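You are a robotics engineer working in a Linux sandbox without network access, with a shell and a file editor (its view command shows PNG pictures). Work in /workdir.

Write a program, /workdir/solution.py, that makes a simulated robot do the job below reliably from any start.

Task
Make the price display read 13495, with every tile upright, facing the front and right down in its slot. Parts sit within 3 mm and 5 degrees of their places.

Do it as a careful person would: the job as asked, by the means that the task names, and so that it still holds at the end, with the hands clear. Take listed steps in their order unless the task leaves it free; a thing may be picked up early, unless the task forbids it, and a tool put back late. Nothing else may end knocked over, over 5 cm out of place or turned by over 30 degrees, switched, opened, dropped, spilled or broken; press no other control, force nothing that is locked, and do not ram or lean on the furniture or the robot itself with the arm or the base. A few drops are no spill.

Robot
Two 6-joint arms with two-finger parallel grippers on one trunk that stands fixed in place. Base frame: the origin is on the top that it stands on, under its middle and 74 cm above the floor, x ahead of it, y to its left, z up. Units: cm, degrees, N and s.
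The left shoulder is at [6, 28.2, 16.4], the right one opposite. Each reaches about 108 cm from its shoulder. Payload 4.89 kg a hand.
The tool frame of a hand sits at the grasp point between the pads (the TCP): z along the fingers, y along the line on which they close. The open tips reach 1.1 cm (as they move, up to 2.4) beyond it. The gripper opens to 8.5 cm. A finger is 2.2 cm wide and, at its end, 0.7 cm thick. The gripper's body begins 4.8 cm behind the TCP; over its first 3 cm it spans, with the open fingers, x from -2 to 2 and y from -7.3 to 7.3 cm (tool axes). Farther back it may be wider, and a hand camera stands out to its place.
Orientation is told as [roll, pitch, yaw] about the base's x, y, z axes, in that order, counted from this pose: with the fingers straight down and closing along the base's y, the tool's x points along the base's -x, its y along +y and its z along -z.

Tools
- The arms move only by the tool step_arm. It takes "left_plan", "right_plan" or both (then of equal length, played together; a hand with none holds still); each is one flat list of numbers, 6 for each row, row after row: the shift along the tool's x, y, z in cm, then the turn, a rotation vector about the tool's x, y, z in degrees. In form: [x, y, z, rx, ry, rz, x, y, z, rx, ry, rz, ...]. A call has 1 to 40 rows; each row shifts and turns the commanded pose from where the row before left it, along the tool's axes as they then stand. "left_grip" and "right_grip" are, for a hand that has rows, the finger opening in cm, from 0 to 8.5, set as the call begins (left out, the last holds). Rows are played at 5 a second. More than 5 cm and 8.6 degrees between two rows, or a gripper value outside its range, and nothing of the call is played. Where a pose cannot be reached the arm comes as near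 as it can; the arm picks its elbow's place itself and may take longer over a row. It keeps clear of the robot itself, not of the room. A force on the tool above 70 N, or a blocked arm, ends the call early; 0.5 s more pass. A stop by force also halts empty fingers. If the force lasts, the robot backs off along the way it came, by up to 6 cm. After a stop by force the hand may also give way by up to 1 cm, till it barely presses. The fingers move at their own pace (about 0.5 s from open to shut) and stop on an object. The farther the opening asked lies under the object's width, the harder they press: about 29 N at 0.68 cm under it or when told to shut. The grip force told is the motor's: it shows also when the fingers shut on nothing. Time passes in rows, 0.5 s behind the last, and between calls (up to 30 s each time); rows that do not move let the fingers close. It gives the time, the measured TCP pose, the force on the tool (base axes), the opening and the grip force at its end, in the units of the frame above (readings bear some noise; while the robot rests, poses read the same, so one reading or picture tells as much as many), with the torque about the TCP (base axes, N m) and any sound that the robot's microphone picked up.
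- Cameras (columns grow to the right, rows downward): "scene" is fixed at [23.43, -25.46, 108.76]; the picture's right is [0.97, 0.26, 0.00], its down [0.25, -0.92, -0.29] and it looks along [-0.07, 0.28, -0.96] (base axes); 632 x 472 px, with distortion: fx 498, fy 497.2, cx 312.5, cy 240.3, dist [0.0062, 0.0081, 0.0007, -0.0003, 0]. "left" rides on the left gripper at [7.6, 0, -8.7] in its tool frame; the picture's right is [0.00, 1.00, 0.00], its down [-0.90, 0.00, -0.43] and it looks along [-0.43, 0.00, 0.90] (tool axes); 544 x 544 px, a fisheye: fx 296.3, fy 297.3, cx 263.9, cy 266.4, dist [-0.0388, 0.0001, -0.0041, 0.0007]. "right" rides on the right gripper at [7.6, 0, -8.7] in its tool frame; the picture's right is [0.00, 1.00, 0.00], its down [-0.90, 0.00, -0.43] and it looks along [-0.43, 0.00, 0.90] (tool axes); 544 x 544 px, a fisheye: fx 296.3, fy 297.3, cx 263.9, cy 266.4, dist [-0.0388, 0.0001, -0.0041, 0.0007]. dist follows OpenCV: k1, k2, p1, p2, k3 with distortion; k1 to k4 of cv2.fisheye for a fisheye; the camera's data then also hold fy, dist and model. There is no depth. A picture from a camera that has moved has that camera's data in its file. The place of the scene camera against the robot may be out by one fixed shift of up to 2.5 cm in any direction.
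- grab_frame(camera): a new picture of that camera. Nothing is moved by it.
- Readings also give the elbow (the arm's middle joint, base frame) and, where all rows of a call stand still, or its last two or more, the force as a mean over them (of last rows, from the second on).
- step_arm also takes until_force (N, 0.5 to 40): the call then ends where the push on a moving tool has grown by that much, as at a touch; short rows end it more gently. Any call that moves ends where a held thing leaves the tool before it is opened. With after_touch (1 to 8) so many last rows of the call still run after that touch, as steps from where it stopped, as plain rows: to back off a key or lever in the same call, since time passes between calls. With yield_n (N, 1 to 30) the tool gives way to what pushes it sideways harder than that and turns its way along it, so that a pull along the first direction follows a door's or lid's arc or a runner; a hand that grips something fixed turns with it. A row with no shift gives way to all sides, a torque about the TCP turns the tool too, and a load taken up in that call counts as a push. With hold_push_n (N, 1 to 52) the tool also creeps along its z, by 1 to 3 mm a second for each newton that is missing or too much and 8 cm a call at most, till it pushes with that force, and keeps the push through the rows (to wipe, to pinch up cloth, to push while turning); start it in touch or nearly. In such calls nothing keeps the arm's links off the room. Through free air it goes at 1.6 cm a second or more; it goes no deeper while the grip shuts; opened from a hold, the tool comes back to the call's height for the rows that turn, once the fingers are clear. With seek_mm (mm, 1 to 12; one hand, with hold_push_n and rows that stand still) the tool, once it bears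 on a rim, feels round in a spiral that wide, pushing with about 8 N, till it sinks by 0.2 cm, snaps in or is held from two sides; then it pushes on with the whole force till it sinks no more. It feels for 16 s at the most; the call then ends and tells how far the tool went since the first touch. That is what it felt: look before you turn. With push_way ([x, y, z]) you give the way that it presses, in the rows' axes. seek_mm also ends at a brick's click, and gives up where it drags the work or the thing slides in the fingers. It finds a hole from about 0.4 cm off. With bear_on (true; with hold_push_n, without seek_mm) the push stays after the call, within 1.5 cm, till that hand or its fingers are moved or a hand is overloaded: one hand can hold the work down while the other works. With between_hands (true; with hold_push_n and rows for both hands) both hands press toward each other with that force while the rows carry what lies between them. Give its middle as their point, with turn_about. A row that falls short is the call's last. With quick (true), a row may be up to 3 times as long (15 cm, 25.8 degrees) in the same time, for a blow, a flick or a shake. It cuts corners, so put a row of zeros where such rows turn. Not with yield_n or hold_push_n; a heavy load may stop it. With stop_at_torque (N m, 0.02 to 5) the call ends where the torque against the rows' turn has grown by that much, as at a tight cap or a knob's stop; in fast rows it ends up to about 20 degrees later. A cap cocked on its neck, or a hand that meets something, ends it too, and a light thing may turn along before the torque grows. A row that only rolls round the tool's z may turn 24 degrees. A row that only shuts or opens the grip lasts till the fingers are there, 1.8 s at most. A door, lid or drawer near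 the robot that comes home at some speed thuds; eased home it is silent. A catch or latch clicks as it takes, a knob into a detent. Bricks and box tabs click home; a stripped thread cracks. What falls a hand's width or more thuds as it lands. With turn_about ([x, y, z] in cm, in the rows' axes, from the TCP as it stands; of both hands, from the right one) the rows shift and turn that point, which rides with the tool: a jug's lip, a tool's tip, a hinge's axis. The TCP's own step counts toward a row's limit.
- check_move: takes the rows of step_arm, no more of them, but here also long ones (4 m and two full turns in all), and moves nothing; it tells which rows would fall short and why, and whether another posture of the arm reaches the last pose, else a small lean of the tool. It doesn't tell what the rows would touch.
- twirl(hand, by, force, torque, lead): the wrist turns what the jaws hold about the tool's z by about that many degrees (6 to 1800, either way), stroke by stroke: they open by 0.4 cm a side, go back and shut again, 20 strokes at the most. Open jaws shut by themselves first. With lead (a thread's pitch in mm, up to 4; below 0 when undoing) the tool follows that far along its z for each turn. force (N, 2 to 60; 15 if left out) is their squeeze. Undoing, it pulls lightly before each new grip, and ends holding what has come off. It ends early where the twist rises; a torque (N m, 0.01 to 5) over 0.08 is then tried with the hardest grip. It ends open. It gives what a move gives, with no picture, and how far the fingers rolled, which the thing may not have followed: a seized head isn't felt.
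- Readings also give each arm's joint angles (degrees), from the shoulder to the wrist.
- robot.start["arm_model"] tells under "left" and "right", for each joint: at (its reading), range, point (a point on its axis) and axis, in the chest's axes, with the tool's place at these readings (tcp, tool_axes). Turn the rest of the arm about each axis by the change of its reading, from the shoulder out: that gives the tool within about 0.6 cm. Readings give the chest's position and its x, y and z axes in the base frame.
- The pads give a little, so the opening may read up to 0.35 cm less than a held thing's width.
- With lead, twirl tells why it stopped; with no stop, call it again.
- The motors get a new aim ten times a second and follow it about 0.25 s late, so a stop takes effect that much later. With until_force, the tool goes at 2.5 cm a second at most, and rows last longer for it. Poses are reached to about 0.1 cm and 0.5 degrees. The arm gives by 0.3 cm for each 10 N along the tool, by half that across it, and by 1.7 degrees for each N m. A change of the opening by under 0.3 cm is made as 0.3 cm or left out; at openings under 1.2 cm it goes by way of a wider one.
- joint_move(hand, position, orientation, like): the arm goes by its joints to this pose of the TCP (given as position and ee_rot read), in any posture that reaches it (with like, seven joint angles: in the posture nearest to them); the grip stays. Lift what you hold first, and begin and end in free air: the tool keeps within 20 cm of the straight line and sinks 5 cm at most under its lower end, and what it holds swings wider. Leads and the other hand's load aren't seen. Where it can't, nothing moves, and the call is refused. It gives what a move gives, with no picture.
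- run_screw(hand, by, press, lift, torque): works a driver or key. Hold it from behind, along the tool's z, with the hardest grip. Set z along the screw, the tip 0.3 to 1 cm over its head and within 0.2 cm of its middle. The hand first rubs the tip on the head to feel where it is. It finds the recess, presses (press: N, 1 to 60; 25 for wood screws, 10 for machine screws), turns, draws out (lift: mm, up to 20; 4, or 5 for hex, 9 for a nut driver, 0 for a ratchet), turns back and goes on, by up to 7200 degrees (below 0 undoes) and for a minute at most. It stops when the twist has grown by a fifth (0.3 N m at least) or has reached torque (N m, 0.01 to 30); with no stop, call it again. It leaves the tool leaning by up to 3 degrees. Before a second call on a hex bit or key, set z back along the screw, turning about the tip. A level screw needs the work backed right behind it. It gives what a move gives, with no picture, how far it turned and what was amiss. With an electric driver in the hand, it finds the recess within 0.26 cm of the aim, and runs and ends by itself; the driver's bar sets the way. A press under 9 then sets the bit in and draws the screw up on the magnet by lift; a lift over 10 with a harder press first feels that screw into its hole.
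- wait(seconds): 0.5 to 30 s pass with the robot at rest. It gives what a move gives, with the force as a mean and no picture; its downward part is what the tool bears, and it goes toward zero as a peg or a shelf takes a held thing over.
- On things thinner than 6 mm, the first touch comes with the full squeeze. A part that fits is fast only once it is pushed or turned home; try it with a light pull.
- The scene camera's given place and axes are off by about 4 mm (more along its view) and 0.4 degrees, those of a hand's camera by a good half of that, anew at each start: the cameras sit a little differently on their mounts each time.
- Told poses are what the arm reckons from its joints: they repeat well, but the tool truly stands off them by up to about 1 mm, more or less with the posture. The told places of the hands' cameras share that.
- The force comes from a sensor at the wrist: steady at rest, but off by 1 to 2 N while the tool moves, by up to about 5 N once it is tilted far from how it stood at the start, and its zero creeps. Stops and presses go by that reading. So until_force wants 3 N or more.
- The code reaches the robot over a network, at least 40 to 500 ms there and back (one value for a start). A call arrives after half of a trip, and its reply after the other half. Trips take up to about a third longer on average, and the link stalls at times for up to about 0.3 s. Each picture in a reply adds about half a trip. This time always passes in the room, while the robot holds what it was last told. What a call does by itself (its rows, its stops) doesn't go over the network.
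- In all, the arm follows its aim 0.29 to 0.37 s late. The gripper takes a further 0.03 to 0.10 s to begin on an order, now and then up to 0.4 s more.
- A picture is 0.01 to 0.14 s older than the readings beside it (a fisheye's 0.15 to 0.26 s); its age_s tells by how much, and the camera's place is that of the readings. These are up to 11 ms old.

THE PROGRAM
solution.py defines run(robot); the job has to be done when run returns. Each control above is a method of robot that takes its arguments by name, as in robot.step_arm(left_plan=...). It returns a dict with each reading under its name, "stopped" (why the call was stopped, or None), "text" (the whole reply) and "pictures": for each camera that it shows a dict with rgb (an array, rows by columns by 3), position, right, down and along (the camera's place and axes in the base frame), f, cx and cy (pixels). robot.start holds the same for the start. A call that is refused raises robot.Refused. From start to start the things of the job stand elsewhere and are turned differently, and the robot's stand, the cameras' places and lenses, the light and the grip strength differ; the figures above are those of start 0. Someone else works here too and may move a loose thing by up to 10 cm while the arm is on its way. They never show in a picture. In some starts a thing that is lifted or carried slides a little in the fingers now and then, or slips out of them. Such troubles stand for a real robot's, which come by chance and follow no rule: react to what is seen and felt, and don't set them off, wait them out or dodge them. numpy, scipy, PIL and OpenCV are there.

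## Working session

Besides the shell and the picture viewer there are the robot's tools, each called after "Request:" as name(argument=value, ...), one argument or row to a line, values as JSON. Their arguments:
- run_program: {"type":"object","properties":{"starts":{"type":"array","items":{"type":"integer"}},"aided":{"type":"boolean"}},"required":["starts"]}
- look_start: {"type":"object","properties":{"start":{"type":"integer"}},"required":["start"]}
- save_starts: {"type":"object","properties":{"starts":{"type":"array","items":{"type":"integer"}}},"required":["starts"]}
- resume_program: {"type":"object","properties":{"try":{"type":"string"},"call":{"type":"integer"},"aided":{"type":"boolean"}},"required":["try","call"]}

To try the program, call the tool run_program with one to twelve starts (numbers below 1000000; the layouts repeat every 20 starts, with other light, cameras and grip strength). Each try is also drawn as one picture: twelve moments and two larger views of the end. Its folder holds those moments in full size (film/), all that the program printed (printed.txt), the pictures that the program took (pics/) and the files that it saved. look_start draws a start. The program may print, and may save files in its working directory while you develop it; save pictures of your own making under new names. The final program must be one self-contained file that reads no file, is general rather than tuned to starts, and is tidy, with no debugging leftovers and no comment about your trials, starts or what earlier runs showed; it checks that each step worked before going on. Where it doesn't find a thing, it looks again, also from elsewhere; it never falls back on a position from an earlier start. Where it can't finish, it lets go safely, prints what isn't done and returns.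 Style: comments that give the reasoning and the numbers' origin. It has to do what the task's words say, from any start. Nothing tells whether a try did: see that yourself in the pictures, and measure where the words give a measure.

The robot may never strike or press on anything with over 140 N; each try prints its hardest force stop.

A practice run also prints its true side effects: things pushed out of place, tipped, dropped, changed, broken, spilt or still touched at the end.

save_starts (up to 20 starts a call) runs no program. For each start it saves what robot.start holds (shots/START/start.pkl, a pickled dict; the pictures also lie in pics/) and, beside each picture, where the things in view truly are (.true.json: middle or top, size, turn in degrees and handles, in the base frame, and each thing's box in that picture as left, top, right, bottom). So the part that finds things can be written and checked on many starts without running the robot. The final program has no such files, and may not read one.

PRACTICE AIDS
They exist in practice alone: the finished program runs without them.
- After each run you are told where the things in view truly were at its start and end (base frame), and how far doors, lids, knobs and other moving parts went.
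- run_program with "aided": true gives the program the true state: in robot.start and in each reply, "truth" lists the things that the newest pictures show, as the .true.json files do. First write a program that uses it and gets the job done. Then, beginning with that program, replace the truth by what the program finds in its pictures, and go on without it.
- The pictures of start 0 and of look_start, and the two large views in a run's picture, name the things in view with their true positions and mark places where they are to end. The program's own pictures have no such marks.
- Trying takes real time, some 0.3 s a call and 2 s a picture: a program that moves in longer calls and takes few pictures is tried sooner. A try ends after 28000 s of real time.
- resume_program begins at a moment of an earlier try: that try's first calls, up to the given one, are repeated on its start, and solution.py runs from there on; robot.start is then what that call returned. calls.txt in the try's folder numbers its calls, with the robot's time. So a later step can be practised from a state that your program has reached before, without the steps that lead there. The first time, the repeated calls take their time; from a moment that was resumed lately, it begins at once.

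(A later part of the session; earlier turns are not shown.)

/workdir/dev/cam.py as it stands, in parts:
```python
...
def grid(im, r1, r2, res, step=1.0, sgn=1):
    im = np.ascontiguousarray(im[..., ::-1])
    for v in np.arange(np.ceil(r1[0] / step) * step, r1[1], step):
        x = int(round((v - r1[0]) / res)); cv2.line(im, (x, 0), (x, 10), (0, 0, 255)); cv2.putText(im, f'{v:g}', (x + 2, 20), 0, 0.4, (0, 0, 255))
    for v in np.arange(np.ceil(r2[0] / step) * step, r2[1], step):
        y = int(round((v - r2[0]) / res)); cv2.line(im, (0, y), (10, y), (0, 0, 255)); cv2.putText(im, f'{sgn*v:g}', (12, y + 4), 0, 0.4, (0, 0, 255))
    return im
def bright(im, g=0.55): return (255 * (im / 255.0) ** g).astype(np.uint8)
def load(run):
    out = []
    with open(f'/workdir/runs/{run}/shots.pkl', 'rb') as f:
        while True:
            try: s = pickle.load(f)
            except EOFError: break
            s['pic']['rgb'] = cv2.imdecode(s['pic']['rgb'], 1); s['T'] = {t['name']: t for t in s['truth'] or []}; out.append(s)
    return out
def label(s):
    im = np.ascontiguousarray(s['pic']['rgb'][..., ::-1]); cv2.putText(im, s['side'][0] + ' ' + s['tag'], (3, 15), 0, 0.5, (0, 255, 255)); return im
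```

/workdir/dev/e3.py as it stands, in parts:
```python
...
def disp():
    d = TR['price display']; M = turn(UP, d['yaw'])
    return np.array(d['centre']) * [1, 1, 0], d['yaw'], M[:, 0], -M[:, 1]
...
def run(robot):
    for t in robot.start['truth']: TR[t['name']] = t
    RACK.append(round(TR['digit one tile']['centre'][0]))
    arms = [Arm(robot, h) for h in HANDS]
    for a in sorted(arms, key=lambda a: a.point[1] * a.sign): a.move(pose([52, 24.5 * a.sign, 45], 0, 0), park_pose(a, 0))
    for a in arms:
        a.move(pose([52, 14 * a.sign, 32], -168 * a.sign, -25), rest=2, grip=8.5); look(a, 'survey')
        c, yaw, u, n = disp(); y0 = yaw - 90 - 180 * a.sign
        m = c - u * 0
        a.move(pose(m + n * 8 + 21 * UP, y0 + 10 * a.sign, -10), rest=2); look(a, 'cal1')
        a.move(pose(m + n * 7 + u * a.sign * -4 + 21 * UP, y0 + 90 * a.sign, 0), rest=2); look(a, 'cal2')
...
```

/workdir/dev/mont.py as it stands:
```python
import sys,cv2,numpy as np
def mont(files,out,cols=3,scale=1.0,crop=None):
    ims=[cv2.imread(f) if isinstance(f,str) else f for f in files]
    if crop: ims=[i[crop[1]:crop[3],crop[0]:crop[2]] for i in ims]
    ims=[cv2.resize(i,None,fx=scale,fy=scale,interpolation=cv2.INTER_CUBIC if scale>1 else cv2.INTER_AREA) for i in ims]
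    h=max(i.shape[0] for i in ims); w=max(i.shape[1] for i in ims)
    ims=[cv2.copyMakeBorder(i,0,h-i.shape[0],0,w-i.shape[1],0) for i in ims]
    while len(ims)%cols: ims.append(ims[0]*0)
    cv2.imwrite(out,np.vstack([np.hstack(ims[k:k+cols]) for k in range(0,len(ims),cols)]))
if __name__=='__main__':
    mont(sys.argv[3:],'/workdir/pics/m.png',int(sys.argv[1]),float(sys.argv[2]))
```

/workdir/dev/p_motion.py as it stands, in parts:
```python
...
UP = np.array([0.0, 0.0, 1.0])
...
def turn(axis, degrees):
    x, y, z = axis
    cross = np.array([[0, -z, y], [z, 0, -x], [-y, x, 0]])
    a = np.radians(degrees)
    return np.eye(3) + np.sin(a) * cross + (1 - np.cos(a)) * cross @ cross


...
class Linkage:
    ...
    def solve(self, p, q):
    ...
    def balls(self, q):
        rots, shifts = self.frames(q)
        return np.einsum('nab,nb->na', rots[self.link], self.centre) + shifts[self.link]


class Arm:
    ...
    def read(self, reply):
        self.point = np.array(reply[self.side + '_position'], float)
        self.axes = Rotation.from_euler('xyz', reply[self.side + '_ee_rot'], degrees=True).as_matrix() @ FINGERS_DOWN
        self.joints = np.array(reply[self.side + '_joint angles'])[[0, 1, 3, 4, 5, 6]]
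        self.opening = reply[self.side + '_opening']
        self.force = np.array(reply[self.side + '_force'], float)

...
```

```bash
cd /workdir
cat > dev/p_vision.py <<'E'
BENCH, BLACK, BLUE, WHITE, WOOD, HAND = range(6)
COLOUR = np.array([[150, 155, 155], [40, 40, 42], [20, 45, 115], [235, 235, 230], [185, 135, 75], [0, 0, 0]], float)
LENS_AT = np.array([7.6, 0, -8.75])
LENS_AXES = np.array([[0, 1, 0], [-0.9027, 0, -0.4303], [-0.4303, 0, 0.9027]]).T


class Shape:
    """Boxes of some stuff, each given by its corners in a frame (origin, axes)."""

    def __init__(self, boxes):
        self.stuff, self.origin, self.axes, self.low, self.high = (np.array(column) for column in zip(*boxes))

    def hit(self, eye, points):
        """For the rays from eye through points: the stuff met first, and where (1 = at the point)."""
        start = np.einsum('mba,mb->ma', self.axes, eye - self.origin)
        ray = ((points - eye) @ self.axes.transpose(1, 0, 2).reshape(3, -1)).reshape(len(points), -1, 3) + 1e-12
        a, b = (self.low - start) / ray, (self.high - start) / ray
        enter, leave = np.minimum(a, b).max(2), np.maximum(a, b).min(2)
        enter[(enter > leave) | (enter < 0)] = np.inf
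        first = enter.min(1)
        return np.where(np.isfinite(first), self.stuff[enter.argmin(1)], BENCH), first

    def outline(self, spacing):
        """Samples along all edges: the box, the place in it (0 to 1 along its axes), the axis that the edge follows."""
        samples = []
        for box, size in enumerate(self.high - self.low):
            for axis in range(3):
                count = int(size[axis] / spacing + 0.5)
                for corner in ((0, 0), (0, 1), (1, 0), (1, 1)):
                    samples += [(box, *np.insert(np.array(corner, float), axis, (k + 0.5) / count), axis) for k in range(count)]
        samples = np.array(samples)
        return samples[:, 0].astype(int), samples[:, 1:4], samples[:, 4].astype(int)

    def points(self, box, place):
        return self.origin[box] + np.einsum('nab,nb->na', self.axes[box], self.low[box] + place * (self.high - self.low)[box])


class View:
    def __init__(self, side, picture, point, axes, opening):
        self.side, self.point, self.axes, self.lens = side, point, axes, picture
        self.image = picture['rgb'].astype(np.float32)
        self.hand = [(HAND, point, axes, (-2.5, -9, -8), (2.5, 9, -2))]
        self.hand += [(HAND, point, axes, (-1.3, y, -5), (1.3, y + 2.4, 2.7)) for y in (opening / 2 - 0.2, -opening / 2 - 2.2)]

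    def eye(self, mount):
        return self.point + self.axes @ (LENS_AT + mount[:3])

    def pixels(self, points, mount):
        q = (points - self.eye(mount)) @ (self.axes @ Rotation.from_rotvec(mount[3:], degrees=True).as_matrix() @ LENS_AXES)
        off = np.hypot(q[..., 0], q[..., 1]) + 1e-9
        angle, lens = np.arctan2(off, q[..., 2]), self.lens
        bent = np.minimum(angle, 1.2)
        scale = angle * np.polyval([*lens['dist'][::-1], 1], bent * bent) / off
        return q[..., :2] * scale[..., None] * [lens['f'], lens['fy']] + [lens['cx'], lens['cy']]

    def inside(self, pixels):
        return np.linalg.norm(pixels - [self.lens['cx'], self.lens['cy']], axis=-1) < 255

    def colours(self, pixels):
        flat = pixels.reshape(-1, pixels.shape[-2], 2).astype(np.float32)
        return cv2.remap(self.image, flat, None, cv2.INTER_CUBIC).reshape(*pixels.shape[:-1], 3)

    def edges(self, mount, shape, others, samples, reach):
        box, place, axis = samples
        eye, points, along = self.eye(mount), shape.points(box, place), shape.axes[box, :, axis]
        pixels = self.pixels(points, mount)
        seen = np.flatnonzero(self.inside(pixels))
        seen = seen[others.hit(eye, points[seen])[1] > 0.998] if len(seen) else seen
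        if not len(seen):
            return seen, pixels[seen], pixels[seen], seen, seen
        points, pixels, along = points[seen], pixels[seen], along[seen]
        across = np.cross(points - eye, along)
        across *= (np.linalg.norm(points - eye, axis=1) / np.linalg.norm(across, axis=1) / self.lens['f'])[:, None]
        far_a, a, b, far_b = (others.hit(eye, points + k * across)[0] for k in (-2, -0.1, 0.1, 2))
        clean = (a != b) & (a == far_a) & (b == far_b) & (a != HAND) & (b != HAND)
        seen, points, pixels, along, across, a, b = (v[clean] for v in (seen, points, pixels, along, across, a, b))
        if not len(seen):
            return seen, pixels, pixels, seen, seen
        tangent = self.pixels(points + 0.01 * along, mount) - pixels
        tangent /= np.linalg.norm(tangent, axis=1)[:, None]
        normal = tangent[:, ::-1] * [1, -1]
        normal *= np.sign(np.sum(normal * (self.pixels(points + across, mount) - pixels), 1))[:, None]
        offsets = np.arange(-reach - 2, reach + 2.1, 0.5)
        line = pixels[:, None] + offsets[:, None] * normal[:, None]
        profile = np.mean([self.colours(line + k * tangent[:, None]) for k in (-1, 0, 1)], 0)
        contrast = COLOUR[b] - COLOUR[a]
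        tint = ((a == BLUE) & (b == BLACK)) | ((a == BLACK) & (b == BLUE))
        way = contrast - tint[:, None] * contrast.mean(1, keepdims=True)
        level = np.einsum('nkc,nc->nk', profile, way) / np.sum(way * contrast, 1)[:, None]
        slope = gaussian_filter1d(level, 1.2, axis=1, order=1, mode='nearest') * 2
        peak = 4 + np.argmax((slope * (1 - 0.5 * (offsets / (reach + 2)) ** 2))[:, 4:-4], axis=1)
        before, top, after = (slope[np.arange(len(peak)), peak + k] for k in (-1, 0, 1))
        found = offsets[peak] + 0.25 * np.clip((after - before) / np.maximum(2 * top - before - after, 1e-6), -2, 2)
        sharp = (top > 0.05) & (top >= np.maximum(before, after))
        return seen, pixels + found[:, None] * normal, normal, sharp, a * 6 + b
E
cat > dev/vlib.py <<'E'
import sys; sys.path.insert(0,'/workdir/dev')
import numpy as np, cv2, pickle, time
from scipy.ndimage import gaussian_filter1d
np.set_printoptions(suppress=True,linewidth=170,precision=3)
from cam import load,label,bright,grid
from mont import mont
def log(*a): pass
exec(open('/workdir/dev/p_motion.py').read()); exec(open('/workdir/dev/p_vision.py').read())
def view(s,camera=False):
    if camera:
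        p=s['pic']; A=np.array([p['right'],p['down'],p['along']]).T@LENS_AXES.T
        return View(s['side'],p,p['position']-A@LENS_AT,A,s['opening'])
    return View(s['side'],s['pic'],s['point'],s['axes'],s['opening'])
RUNS=[f'007_start{i}' for i in range(10)]+[f'008_start{i}' for i in (0,1,4,10,11,12,13,14)]+['005_start4','005_start16']
def tiles_truth(T,grow=0.0):
    out=[]
    for k,t in T.items():
        if 'tile' in k:
            h=np.array([2.85,.2,5])+grow if t['size'][2]>5 else np.array(t['size'])/2
            out.append((WHITE,np.array(t['centre']),turn(UP,t['yaw']),-h,h))
    return out
E
cat > dev/ba.py <<'E'
from vlib import *
G0=dict(bw=19.2,bf=5.25,bb=-5.25,bh=1.2,pw=19.2,pb=-.6,pf=-.2,pt=12.4,ff=.7,fz=5.4,qt=12.4,qe=-12.4,lb=.5,lt=12.4,le=19.2)
def display(p,g):
    o,A=np.array([p[0],p[1],0.]),turn(UP,p[2]-90)   # axes: n, u, z
    B=[(BLACK,(g['bb'],-g['bw'],0),(g['bf'],g['bw'],g['bh'])),(BLUE,(g['pb'],-g['pw'],g['bh']),(g['pf'],g['pw'],g['pt'])),
       (BLUE,(g['pf'],-g['pw'],g['bh']),(g['ff'],g['pw'],g['fz'])),(BLUE,(g['pf'],-g['pw'],g['fz']),(g['ff'],g['qe'],g['qt']))]
    B+=[(BLUE,(g['pf'],u-.7,g['fz']),(g['ff'],min(u+.7,g['le']),g['lt'])) for u in -13.1+6.3*np.arange(1,6)]
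    return [(s,o,A,a,b) for s,a,b in B]
def racks(T):
    x=round(T['digit one tile']['centre'][0]); y=T['digit one tile']['centre'][1]-9.7
    return [(HAND,np.array([x,y+k*20.95,0]),np.eye(3),(-2.4,-16.5,0),(2.4,16.5,3)) for k in (-1,1)]
def collect(V,p,g,mounts,reach,occ):
    sh=Shape(display(p,g)); smp=sh.outline(0.7); out=[]
    for v,o in zip(V,occ):
        seen,pix,nor,ok,pair=v.edges(mounts[v.side],sh,Shape(display(p,g)+v.hand+o),smp,reach)
        ok=ok.astype(bool); i=seen[ok]; out.append((smp[0][i],smp[1][i],pix[ok],nor[ok],pair[ok],len(seen)))
    return out
PAIRS=[(BENCH,BLACK),(BENCH,BLUE),(BLACK,BLUE)]
def resid(V,obs,p,g,mounts,bias):
    sh=Shape(display(p,g)); b=np.zeros(36)
    for (i,j),x in zip(PAIRS,bias): b[i*6+j]=x; b[j*6+i]=-x
    return [np.sum((v.pixels(sh.points(o[0],o[1]),mounts[v.side])-o[2])*o[3],1)+b[o[4]] for v,o in zip(V,obs)]
def unpack(x): return x[:3],dict(left=x[3:9],right=x[9:15]),x[15:18]
if __name__=='__main__':
    CAM=len(sys.argv)>1 and sys.argv[1]=='cam'
    D=[]
    for run in RUNS[:10]+['008_start1','008_start12','008_start14']:
        S=[s for s in load(run) if s['tag'] in('survey','cal1','cal2','cal3')]
        T=S[0]['T'] if 'price display' in S[0]['T'] else S[1]['T']
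        if any(s['T']['price display']['centre']!=T['price display']['centre'] for s in S if 'price display' in s['T']): print('skip',run); continue
        for s in S: T={**s['T'],**T}
        d=T['price display']; occ=[(HAND,*b[1:]) for b in tiles_truth(T,.3)]+racks(T)
        D.append(dict(run=run,S=S,V=[view(s,CAM) for s in S],occ=[occ]*len(S),x=np.r_[d['centre'][:2],d['yaw'],np.zeros(15)],t=np.r_[d['centre'][:2],d['yaw']]))
    g=dict(G0); keys=[k for k in g if k not in('fz','lb','qe')]; sig=np.r_[9,9,9,[.25]*3,[.3]*3,[.25]*3,[.3]*3,.5,.5,.5]
    for it,reach in enumerate([6,4,3,2,2,2]):
        H=np.eye(len(keys))/.3**2; rhs=-(np.array([g[k]-G0[k] for k in keys]))/.3**2; st=[]
        for d in D:
            p,m,b=unpack(d['x']); obs=d['obs']=collect(d['V'],p,g,m,reach,d['occ'])
            f=lambda x,g:np.concatenate(resid(d['V'],obs,x[:3],g,*unpack(x)[1:]))
            r=f(d['x'],g); J=np.array([(f(d['x']+e*1e-3,g)-r)/1e-3 for e in np.eye(18)]).T
            K=np.array([(f(d['x'],{**g,k:g[k]+1e-3})-r)/1e-3 for k in keys]).T*(it>=2)
            w=1/(1+(r/(reach*.25))**2)/1.0**2
            A=J.T@(J*w[:,None])+np.diag(1/sig**2); a=-J.T@(w*r)-(d['x']-np.r_[d['t'],np.zeros(15)])/sig**2; B=J.T@(K*w[:,None])
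            H+=K.T@(K*w[:,None])-B.T@np.linalg.solve(A,B); rhs+=-K.T@(w*r)-B.T@np.linalg.solve(A,a); st.append((A,a,B)); d['r']=r
        dg=np.linalg.solve(H,rhs)
        for k,v in zip(keys,dg): g[k]+=v
        for d,(A,a,B) in zip(D,st): d['x']=d['x']+np.linalg.solve(A,a-B@dg)
        print(it,'mad',np.mean([np.median(np.abs(d['r'])) for d in D]).round(3),{k:round(float(g[k]),2) for k in keys})
    for d in D: print(d['run'],(d['x'][:3]-d['t']).round(2),d['x'][3:9].round(2),d['x'][9:15].round(2),d['x'][15:].round(2),len(d['r']),np.median(np.abs(d['r'])).round(2),(np.abs(d['r'])<1).mean().round(2))
    pickle.dump((g,{d['run']:d['x'] for d in D}),open('/workdir/dev/ba.pkl','wb'))
    d=D[3]; p,m,b=unpack(d['x']); R=resid(d['V'],d['obs'],p,g,m,b); ims=[]
    for s,v,o,r in zip(d['S'],d['V'],d['obs'],R):
        im=cv2.resize(bright(label(s),.7),None,fx=2,fy=2,interpolation=cv2.INTER_CUBIC)
        for q,n,e in zip(o[2],o[3],r):
            a=(q+.5)*2-.5; cv2.line(im,tuple(np.round(a).astype(int)),tuple(np.round(a+n*e*20).astype(int)),(0,0,255) if abs(e)>.5 else (0,255,0),1)
        ims.append(im[:800])
    mont(ims[:4],'/workdir/pics/m.png',2,.9)
E
cd dev && time python ba.py cam | tail -14 | cut -c1-220 && time python ba.py
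```

```text
5 mad 0.214 {'bw': 19.22, 'bf': 5.25, 'bb': -5.33, 'bh': 1.05, 'pw': 19.25, 'pb': -0.58, 'pf': -0.24, 'pt': 12.13, 'ff': 0.8, 'qt': 12.2, 'lt': 12.2, 'le': 19.2}
007_start0 [-0.15  0.12 -0.08] [-0.    0.04  0.23 -0.1  -0.01  0.  ] [ 0.14  0.28 -0.09  0.14 -0.03  0.08] [0.54 0.55 0.13] 1220 0.22 0.97
007_start1 [-0.15  0.01  0.14] [ 0.02  0.1  -0.06 -0.15  0.24  0.13] [-0.01  0.07  0.25 -0.07 -0.05  0.25] [0.69 0.39 0.23] 1194 0.23 0.98
007_start2 [-0.11  0.01 -0.38] [-0.16 -0.17 -0.02 -0.16 -0.07  0.33] [ 0.33  0.3  -0.16  0.01  0.11  0.17] [0.58 0.5  0.01] 1173 0.25 0.96
007_start3 [-0.13  0.   -0.31] [0.14 0.06 0.1  0.   0.42 0.02] [ 0.17  0.01  0.37 -0.26 -0.11  0.23] [0.5  0.4  0.08] 1239 0.27 0.94
007_start4 [0.02 0.02 0.07] [ 0.16 -0.11  0.24 -0.19  0.03 -0.11] [-0.05  0.14  0.8  -0.14  0.07 -0.06] [0.6  0.44 0.11] 1270 0.17 1.0
007_start5 [ 0.04 -0.13 -0.02] [ 0.13 -0.03  0.33 -0.14 -0.09  0.05] [-0.1   0.01  0.52  0.1  -0.02  0.01] [0.65 0.52 0.09] 1316 0.19 1.0
007_start6 [-0.   -0.08  0.06] [-0.14 -0.07  0.5   0.17  0.3   0.3 ] [ 0.24 -0.11  0.04 -0.32 -0.01 -0.02] [0.69 0.59 0.19] 1363 0.21 0.97
007_start7 [-0.12  0.1  -0.53] [-0.13  0.02 -0.02 -0.16  0.21  0.02] [0.07 0.55 0.18 0.3  0.09 0.22] [0.72 0.52 0.13] 1220 0.21 0.98
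007_start8 [0.03 0.09 0.2 ] [-0.03 -0.24  0.52 -0.04  0.12  0.09] [-0.17 -0.05  0.71  0.1   0.25  0.2 ] [0.64 0.48 0.07] 1224 0.18 0.97
007_start9 [-0.01  0.05  0.33] [ 0.18 -0.    0.21  0.04  0.03  0.07] [ 0.11  0.12  0.36 -0.01 -0.12  0.07] [0.55 0.37 0.11] 1182 0.19 0.97
008_start1 [-0.14  0.    0.15] [ 0.02  0.09 -0.04 -0.16  0.22  0.12] [-0.    0.06  0.26 -0.07 -0.07  0.26] [0.77 0.4  0.27] 1173 0.23 0.99
008_start12 [-0.02  0.16 -0.03] [ 0.04 -0.02  0.29 -0.2   0.32 -0.24] [ 0.06 -0.11  0.15  0.1  -0.09  0.03] [0.67 0.56 0.13] 1319 0.19 0.98
008_start14 [-0.07 -0.02  0.18] [-0.24  0.02  0.13 -0.13 -0.04 -0.23] [ 0.2   0.33  0.57  0.2  -0.22  0.28] [0.64 0.35 0.02] 1295 0.24 0.96
0 mad 1.149 {'bw': 19.2, 'bf': 5.25, 'bb': -5.25, 'bh': 1.2, 'pw': 19.2, 'pb': -0.6, 'pf': -0.2, 'pt': 12.4, 'ff': 0.7, 'qt': 12.4, 'lt': 12.4, 'le': 19.2}
1 mad 0.482 {'bw': 19.2, 'bf': 5.25, 'bb': -5.25, 'bh': 1.2, 'pw': 19.2, 'pb': -0.6, 'pf': -0.2, 'pt': 12.4, 'ff': 0.7, 'qt': 12.4, 'lt': 12.4, 'le': 19.2}
2 mad 0.396 {'bw': 19.19, 'bf': 5.24, 'bb': -5.3, 'bh': 1.03, 'pw': 19.26, 'pb': -0.59, 'pf': -0.26, 'pt': 12.14, 'ff': 0.8, 'qt': 12.15, 'lt': 12.11, 'le': 19.2}
3 mad 0.205 {'bw': 19.2, 'bf': 5.24, 'bb': -5.32, 'bh': 1.02, 'pw': 19.26, 'pb': -0.59, 'pf': -0.24, 'pt': 12.1, 'ff': 0.81, 'qt': 12.13, 'lt': 12.12, 'le': 19.2}
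4 mad 0.192 {'bw': 19.2, 'bf': 5.23, 'bb': -5.32, 'bh': 1.02, 'pw': 19.26, 'pb': -0.59, 'pf': -0.24, 'pt': 12.09, 'ff': 0.81, 'qt': 12.12, 'lt': 12.3, 'le': 19.2}
5 mad 0.186 {'bw': 19.19, 'bf': 5.2, 'bb': -5.35, 'bh': 1.02, 'pw': 19.26, 'pb': -0.62, 'pf': -0.09, 'pt': 12.08, 'ff': 0.77, 'qt': 12.11, 'lt': 12.38, 'le': 19.2}
007_start0 [0.   0.01 0.28] [ 0.03  0.04  0.3  -0.01 -0.13 -0.37] [ 0.    0.24  0.09  0.16  0.03 -0.3 ] [0.56 0.61 0.16] 1242 0.18 0.99
007_start1 [0.02 0.04 0.23] [ 0.08  0.1  -0.03 -0.08  0.07 -0.09] [-0.14 -0.02  0.32 -0.09  0.07  0.05] [0.57 0.44 0.24] 1200 0.17 1.0
007_start2 [-0.    0.05 -0.28] [-0.11 -0.22  0.08 -0.18 -0.19  0.15] [0.22 0.35 0.02 0.17 0.14 0.02] [0.63 0.6  0.11] 1185 0.21 0.99
007_start3 [ 0.02  0.06 -0.03] [ 0.19  0.    0.16 -0.    0.26 -0.22] [ 0.07 -0.04  0.47 -0.22 -0.05 -0.01] [0.51 0.42 0.12] 1249 0.2 0.99
007_start4 [ 0.02 -0.01 -0.04] [ 0.13 -0.12  0.37 -0.26  0.   -0.08] [-0.03  0.15  0.79 -0.18  0.   -0.02] [0.51 0.47 0.16] 1265 0.15 1.0
007_start5 [ 0.05 -0.03 -0.01] [ 0.08 -0.04  0.47 -0.15 -0.1   0.02] [-0.13  0.05  0.57  0.13 -0.07  0.05] [0.59 0.55 0.19] 1308 0.16 1.0
007_start6 [ 0.03 -0.09  0.12] [-0.2  -0.08  0.56  0.13  0.33  0.19] [ 0.25 -0.06  0.03 -0.2  -0.07 -0.13] [0.48 0.61 0.14] 1370 0.22 0.97
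007_start7 [-0.01  0.   -0.53] [-0.07  0.04  0.04 -0.1   0.07  0.11] [-0.01  0.46  0.22  0.27  0.12  0.22] [0.66 0.59 0.16] 1251 0.19 0.99
007_start8 [ 0.1  -0.04  0.33] [-0.07 -0.23  0.61 -0.05  0.12  0.05] [-0.18 -0.03  0.69  0.16  0.23  0.09] [0.57 0.48 0.12] 1226 0.17 0.99
007_start9 [ 0.04 -0.05  0.47] [ 0.14 -0.04  0.33  0.03  0.02 -0.  ] [ 0.03  0.1   0.4   0.   -0.08 -0.02] [0.51 0.46 0.22] 1195 0.18 0.98
008_start1 [0.03 0.05 0.21] [ 0.07  0.11 -0.02 -0.08  0.1  -0.03] [-0.16 -0.02  0.33 -0.09  0.08  0.06] [0.6  0.43 0.23] 1182 0.18 1.0
008_start12 [0.03 0.04 0.09] [ 0.05 -0.08  0.38 -0.25  0.25 -0.25] [-0.03 -0.16  0.18  0.06 -0.03 -0.05] [0.63 0.63 0.23] 1334 0.19 1.0
008_start14 [ 0.02 -0.11  0.27] [-0.26  0.01  0.19 -0.14 -0.01 -0.29] [ 0.11  0.26  0.67  0.15 -0.14  0.13] [0.57 0.4  0.13] 1295 0.21 0.98
real	0m10.341s
user	0m9.656s
sys	0m0.853s

real	0m10.242s
user	0m9.742s
sys	0m0.732s
```

```bash
cd /workdir/dev && sed -i "s/G0=dict(bw=19.2,/G0=dict(b0=0,bw=19.2,/; s/(BLACK,(g\['bb'\],-g\['bw'\],0)/(BLACK,(g['bb'],-g['bw'],g['b0'])/; s/if k not in('fz','lb','qe')/if k not in('fz','lb','qe','pt','pf')/" ba.py && python ba.py | tail -14
```

```text
5 mad 0.174 {'b0': 0.45, 'bw': 19.04, 'bf': 5.17, 'bb': -5.22, 'bh': 1.43, 'pw': 19.22, 'pb': -0.59, 'ff': 0.78, 'qt': 12.39, 'lt': 12.37, 'le': 19.2}
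007_start0 [0.03 0.01 0.24] [ 0.04  0.07  0.04 -0.01 -0.28 -0.33] [ 0.02  0.21 -0.15  0.15 -0.14 -0.25] [ 0.13  0.51 -0.02] 1226 0.17 1.0
007_start1 [0.04 0.03 0.25] [ 0.11  0.14 -0.28 -0.05 -0.11 -0.11] [-0.12 -0.06  0.06 -0.12 -0.09  0.03] [0.11 0.37 0.04] 1195 0.15 0.99
007_start2 [ 0.03  0.02 -0.25] [-0.09 -0.1  -0.15 -0.   -0.36  0.13] [ 0.24  0.27 -0.21  0.11 -0.02 -0.  ] [ 0.19  0.46 -0.08] 1221 0.22 0.99
007_start3 [ 0.04  0.06 -0.06] [ 0.21  0.04 -0.11  0.03  0.1  -0.2 ] [ 0.09 -0.06  0.2  -0.23 -0.21  0.02] [ 0.03  0.33 -0.07] 1212 0.19 1.0
007_start4 [ 0.05 -0.01 -0.06] [ 0.14 -0.08  0.11 -0.23 -0.16 -0.06] [-0.01  0.14  0.53 -0.16 -0.15  0.  ] [ 0.04  0.4  -0.03] 1267 0.14 0.99
007_start5 [ 0.07 -0.04 -0.03] [ 0.1  -0.01  0.21 -0.14 -0.27  0.03] [-0.1   0.01  0.31  0.09 -0.26  0.06] [ 0.15  0.48 -0.01] 1338 0.16 0.99
007_start6 [ 0.06 -0.09  0.16] [-0.18 -0.04  0.32  0.17  0.13  0.13] [ 0.27 -0.07 -0.21 -0.19 -0.26 -0.16] [ 0.08  0.51 -0.03] 1389 0.21 0.97
007_start7 [ 0.   -0.01 -0.51] [-0.04  0.08 -0.23 -0.07 -0.1   0.07] [ 0.02  0.43 -0.05  0.25 -0.05  0.19] [ 0.18  0.47 -0.03] 1254 0.15 0.99
007_start8 [ 0.12 -0.06  0.34] [-0.05 -0.19  0.36 -0.01 -0.05  0.03] [-0.17 -0.06  0.44  0.14  0.07  0.08] [ 0.12  0.41 -0.06] 1233 0.17 0.99
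007_start9 [ 0.06 -0.06  0.48] [ 0.15 -0.01  0.07  0.06 -0.14 -0.02] [ 0.04  0.07  0.16 -0.02 -0.24 -0.03] [0.07 0.37 0.02] 1160 0.18 0.99
008_start1 [0.05 0.04 0.25] [ 0.1   0.14 -0.28 -0.05 -0.07 -0.07] [-0.14 -0.06  0.06 -0.13 -0.07  0.03] [0.13 0.35 0.04] 1178 0.16 1.0
008_start12 [0.05 0.03 0.13] [ 0.08 -0.05  0.11 -0.23  0.06 -0.29] [-0.01 -0.19 -0.09  0.05 -0.19 -0.09] [0.14 0.51 0.03] 1328 0.16 1.0
008_start14 [ 0.04 -0.12  0.25] [-0.24  0.02 -0.07 -0.16 -0.18 -0.28] [ 0.13  0.25  0.4   0.16 -0.29  0.15] [ 0.11  0.3  -0.06] 1317 0.2 0.98
```

View /workdir/pics/m.png

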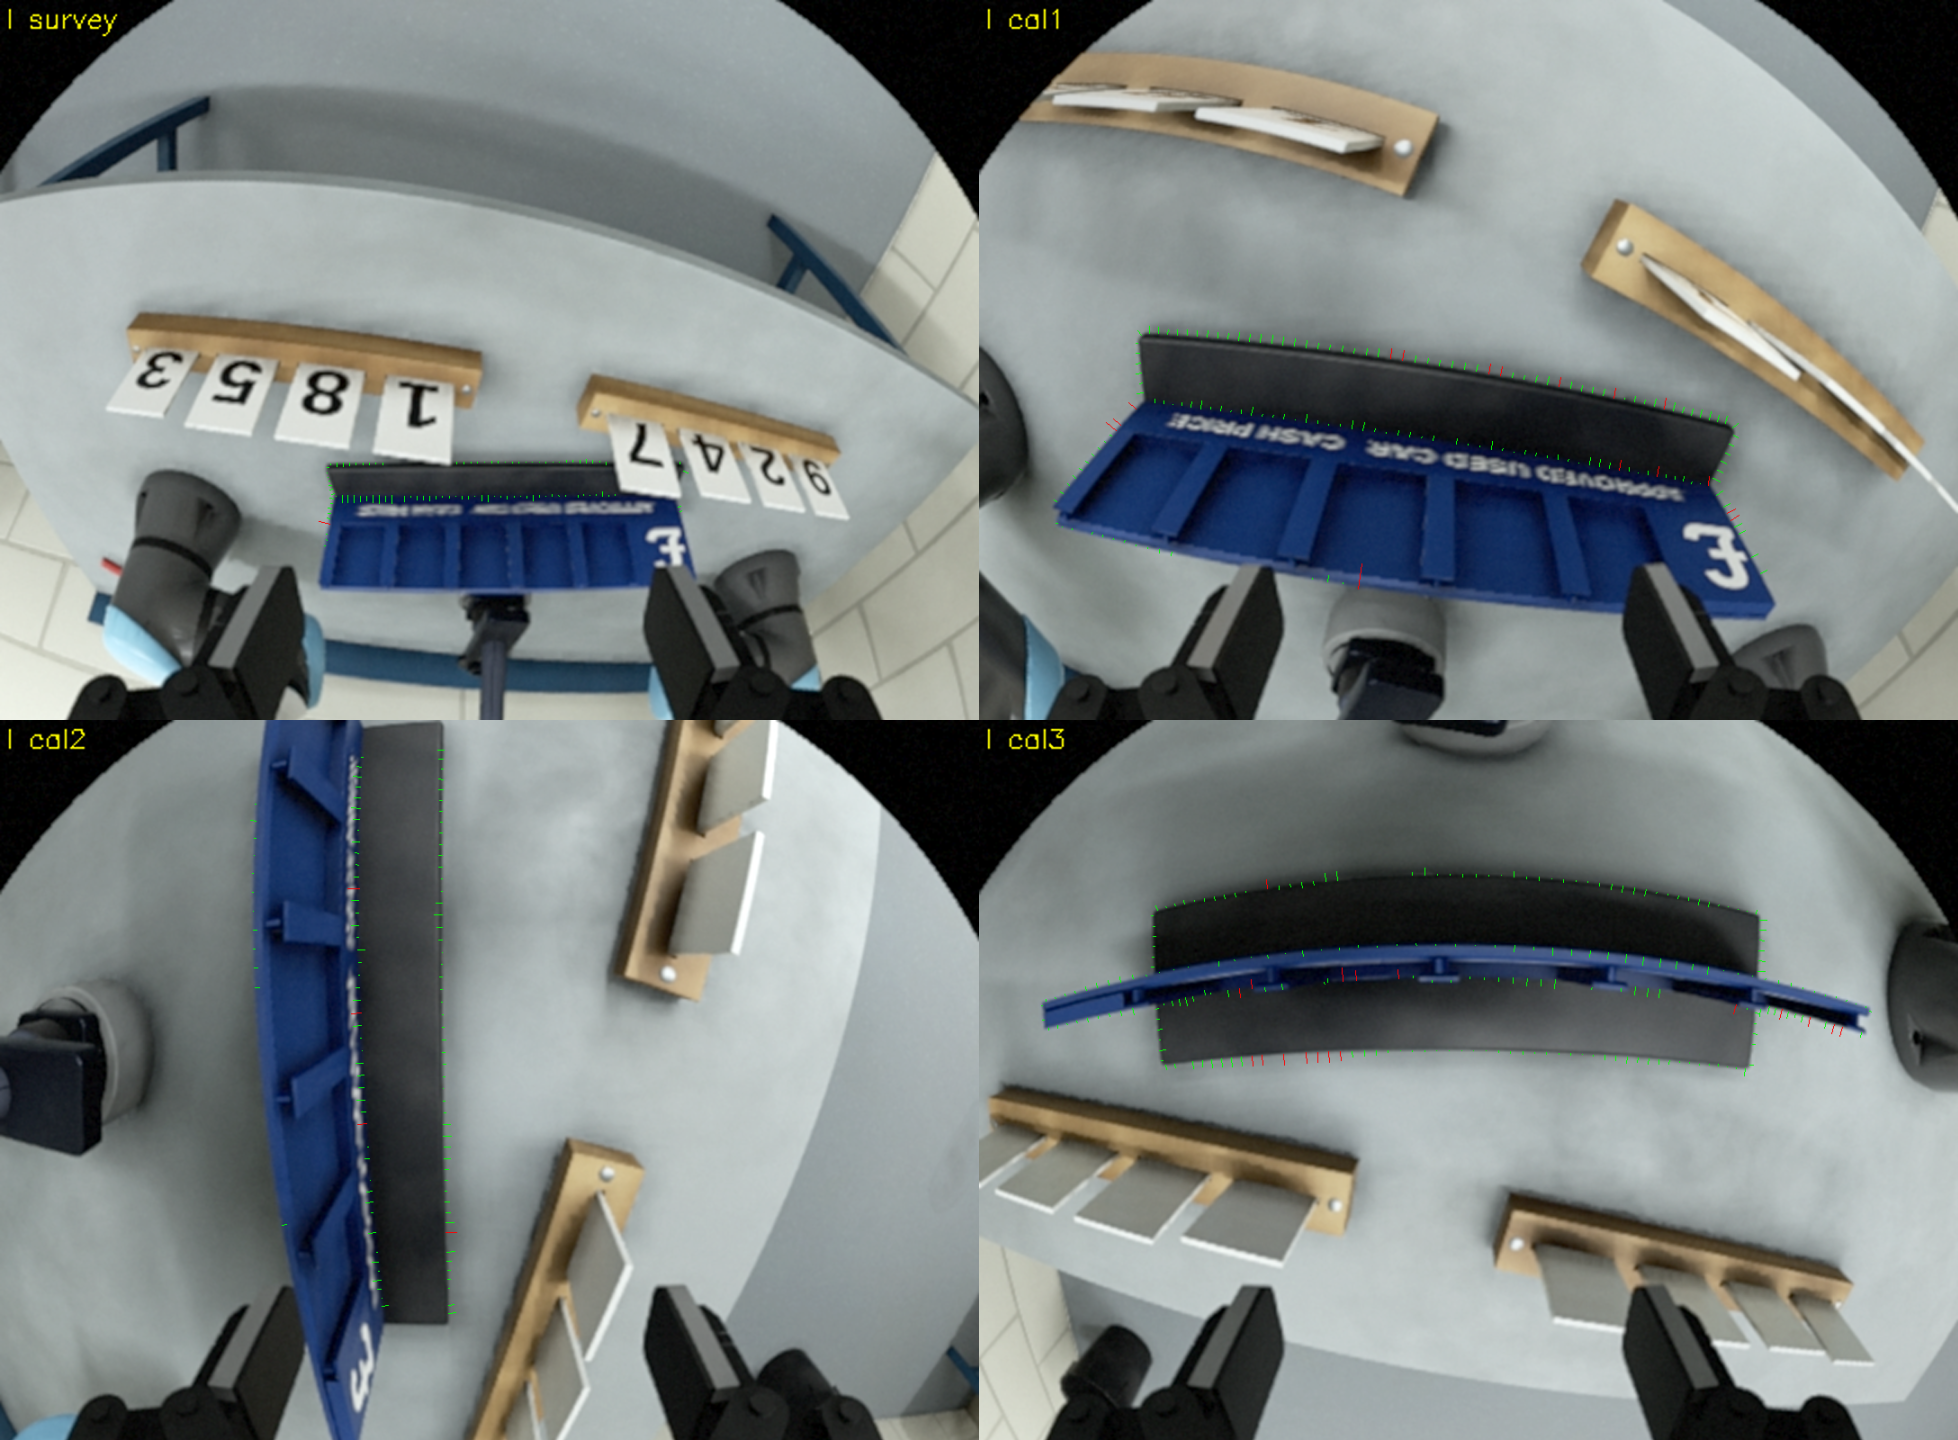

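```bash
cd /workdir/dev && cp ba.py ba0.py && sed -i "s/b\[i\*6+j\]=x; b\[j\*6+i\]=-x/b[i*6+j]=0*x; b[j*6+i]=-0*x/" ba0.py && python ba0.py | tail -14 | cut -c1-200; cp ba.py ba1.py;  sed -i "s/for (i,j),x in zip(PAIRS,bias)/for (i,j),x in zip(PAIRS,[bias[0],bias[0],0])/" ba1.py && python ba1.py | tail -14 | cut -c1-200
```

```text
5 mad 0.181 {'b0': 0.51, 'bw': 19.06, 'bf': 5.16, 'bb': -5.22, 'bh': 1.45, 'pw': 19.17, 'pb': -0.59, 'ff': 0.76, 'qt': 12.43, 'lt': 12.4, 'le': 19.2}
007_start0 [0.03 0.01 0.26] [ 0.04  0.07 -0.06 -0.   -0.26 -0.34] [ 0.02  0.19 -0.25  0.12 -0.13 -0.27] [0. 0. 0.] 1247 0.18 0.99
007_start1 [0.04 0.03 0.22] [ 0.11  0.15 -0.35 -0.04 -0.11 -0.08] [-0.11 -0.05 -0.01 -0.11 -0.11  0.06] [0. 0. 0.] 1199 0.17 1.0
007_start2 [ 0.02  0.04 -0.27] [-0.08 -0.16 -0.28 -0.11 -0.36  0.15] [ 0.25  0.3  -0.33  0.14 -0.03  0.02] [0. 0. 0.] 1206 0.22 0.99
007_start3 [ 0.05  0.06 -0.05] [ 0.22  0.04 -0.16  0.04  0.07 -0.2 ] [ 0.1  -0.06  0.15 -0.24 -0.24  0.01] [0. 0. 0.] 1227 0.2 1.0
007_start4 [ 0.06  0.01 -0.04] [ 0.14 -0.07  0.06 -0.21 -0.17 -0.08] [-0.02  0.14  0.49 -0.16 -0.15 -0.01] [0. 0. 0.] 1255 0.15 0.99
007_start5 [ 0.07 -0.04 -0.04] [ 0.12 -0.02  0.12 -0.15 -0.29  0.04] [-0.09  0.01  0.22  0.1  -0.27  0.07] [0. 0. 0.] 1351 0.16 0.99
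007_start6 [ 0.06 -0.08  0.15] [-0.16 -0.04  0.22  0.18  0.11  0.17] [ 0.29 -0.07 -0.31 -0.18 -0.3  -0.13] [0. 0. 0.] 1387 0.24 0.98
007_start7 [ 0.   -0.01 -0.51] [-0.02  0.08 -0.33 -0.05 -0.12  0.06] [ 0.03  0.42 -0.15  0.24 -0.06  0.2 ] [0. 0. 0.] 1252 0.15 0.99
007_start8 [ 0.12 -0.06  0.34] [-0.04 -0.19  0.28  0.   -0.06  0.03] [-0.16 -0.05  0.36  0.17  0.06  0.08] [0. 0. 0.] 1237 0.17 0.99
007_start9 [ 0.07 -0.06  0.49] [ 0.16 -0.01  0.01  0.06 -0.14 -0.03] [ 0.05  0.07  0.1  -0.02 -0.25 -0.04] [0. 0. 0.] 1153 0.18 0.99
008_start1 [0.06 0.04 0.24] [ 0.1   0.16 -0.35 -0.03 -0.08 -0.06] [-0.13 -0.05 -0.01 -0.11 -0.09  0.05] [0. 0. 0.] 1191 0.16 0.99
008_start12 [0.05 0.03 0.1 ] [ 0.1  -0.05  0.02 -0.23  0.03 -0.27] [ 0.   -0.18 -0.18  0.06 -0.2  -0.06] [0. 0. 0.] 1347 0.16 0.99
008_start14 [ 0.04 -0.12  0.26] [-0.24  0.04 -0.13 -0.13 -0.19 -0.29] [ 0.14  0.25  0.35  0.17 -0.32  0.15] [0. 0. 0.] 1309 0.19 0.98
5 mad 0.167 {'b0': 0.42, 'bw': 19.1, 'bf': 5.21, 'bb': -5.26, 'bh': 1.42, 'pw': 19.23, 'pb': -0.59, 'ff': 0.78, 'qt': 12.39, 'lt': 12.38, 'le': 19.2}
007_start0 [0.02 0.01 0.24] [ 0.05  0.07  0.02 -0.   -0.29 -0.33] [ 0.02  0.2  -0.17  0.13 -0.14 -0.26] [0.44 0.   0.  ] 1233 0.18 1.0
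007_start1 [0.03 0.03 0.27] [ 0.11  0.13 -0.3  -0.05 -0.1  -0.12] [-0.12 -0.06  0.04 -0.13 -0.08  0.01] [0.38 0.   0.  ] 1197 0.15 0.99
007_start2 [ 0.02  0.03 -0.26] [-0.09 -0.17 -0.18 -0.12 -0.36  0.13] [ 0.24  0.29 -0.23  0.14 -0.04  0.  ] [0.49 0.   0.  ] 1198 0.18 1.0
007_start3 [ 0.03  0.06 -0.03] [ 0.21  0.04 -0.12  0.03  0.09 -0.22] [ 0.09 -0.06  0.19 -0.23 -0.21 -0.01] [0.34 0.   0.  ] 1213 0.18 1.0
007_start4 [ 0.04 -0.   -0.04] [ 0.15 -0.08  0.09 -0.23 -0.16 -0.08] [-0.01  0.13  0.51 -0.18 -0.15 -0.02] [0.35 0.   0.  ] 1256 0.15 0.99
007_start5 [ 0.06 -0.04 -0.05] [ 0.1  -0.    0.19 -0.13 -0.27  0.05] [-0.09  0.01  0.29  0.09 -0.26  0.07] [0.45 0.   0.  ] 1327 0.14 0.99
007_start6 [ 0.06 -0.09  0.16] [-0.17 -0.04  0.31  0.18  0.13  0.13] [ 0.27 -0.08 -0.21 -0.2  -0.28 -0.16] [0.44 0.   0.  ] 1379 0.22 0.97
007_start7 [-0.   -0.   -0.51] [-0.04  0.08 -0.25 -0.06 -0.1   0.07] [ 0.03  0.43 -0.07  0.25 -0.05  0.19] [0.46 0.   0.  ] 1247 0.15 0.99
007_start8 [ 0.12 -0.06  0.37] [-0.05 -0.19  0.35 -0.   -0.05  0.  ] [-0.17 -0.06  0.43  0.15  0.08  0.04] [0.43 0.   0.  ] 1250 0.15 0.99
007_start9 [ 0.05 -0.07  0.5 ] [ 0.16 -0.    0.05  0.06 -0.13 -0.03] [ 0.05  0.07  0.13 -0.02 -0.23 -0.05] [0.34 0.   0.  ] 1158 0.17 1.0
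008_start1 [0.04 0.04 0.27] [ 0.1   0.14 -0.29 -0.05 -0.06 -0.09] [-0.15 -0.06  0.05 -0.14 -0.05  0.  ] [0.39 0.   0.  ] 1192 0.15 1.0
008_start12 [0.04 0.03 0.12] [ 0.09 -0.04  0.09 -0.21  0.05 -0.28] [ 0.01 -0.18 -0.11  0.05 -0.2  -0.08] [0.44 0.   0.  ] 1354 0.15 1.0
008_start14 [ 0.03 -0.12  0.25] [-0.23  0.04 -0.08 -0.13 -0.18 -0.28] [ 0.13  0.26  0.39  0.18 -0.29  0.15] [0.39 0.   0.  ] 1319 0.19 0.98
```

```bash
cd /workdir/dev && python ba1.py >/dev/null && cat > dig.py <<'E'
from vlib import *
g,X=pickle.load(open('ba.pkl','rb'))
NUM=dict(one=1,two=2,three=3,four=4,five=5,seven=7,eight=8,nine=9)
acc={k:[] for k in NUM.values()}
res=.05; a=np.arange(-3.5,3.5,res)+res/2; b=np.arange(5.7,-5.7,-res)-res/2
for run,x in X.items():
    for s in load(run):
        if s['tag']!='survey': continue
        v=view(s); m=x[3:9] if s['side']=='left' else x[9:15]
        for k,d in NUM.items():
            t=s['T'].get(f'digit {k} tile')
            if not t: continue
            c=np.array(t['centre']); lean=(c[0]-round(c[0]))/5
            if abs(c[1]-v.eye(m)[1])>22: continue
            P=c+a[None,:,None]*[0,1,0]+b[:,None,None]*[lean,0,1]+[.2,0,0]
            px=v.pixels(P,m)
            if v.inside(px).all(): acc[d].append(v.colours(px))
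ims=[]
for d,l in acc.items():
    print(d,len(l)); M=np.median(l,0); acc[d]=M; ims.append(grid(np.clip(M,0,255).astype(np.uint8).repeat(2,0).repeat(2,1),(-3.5,3.5),(-5.7,5.7),res/2,1,-1))
pickle.dump(acc,open('digits.pkl','wb'))
mont(ims,'/workdir/pics/m.png',4,1.3)
E
python dig.py
```

```text
1 13
2 13
3 7
4 14
5 12
7 24
8 13
9 13
```

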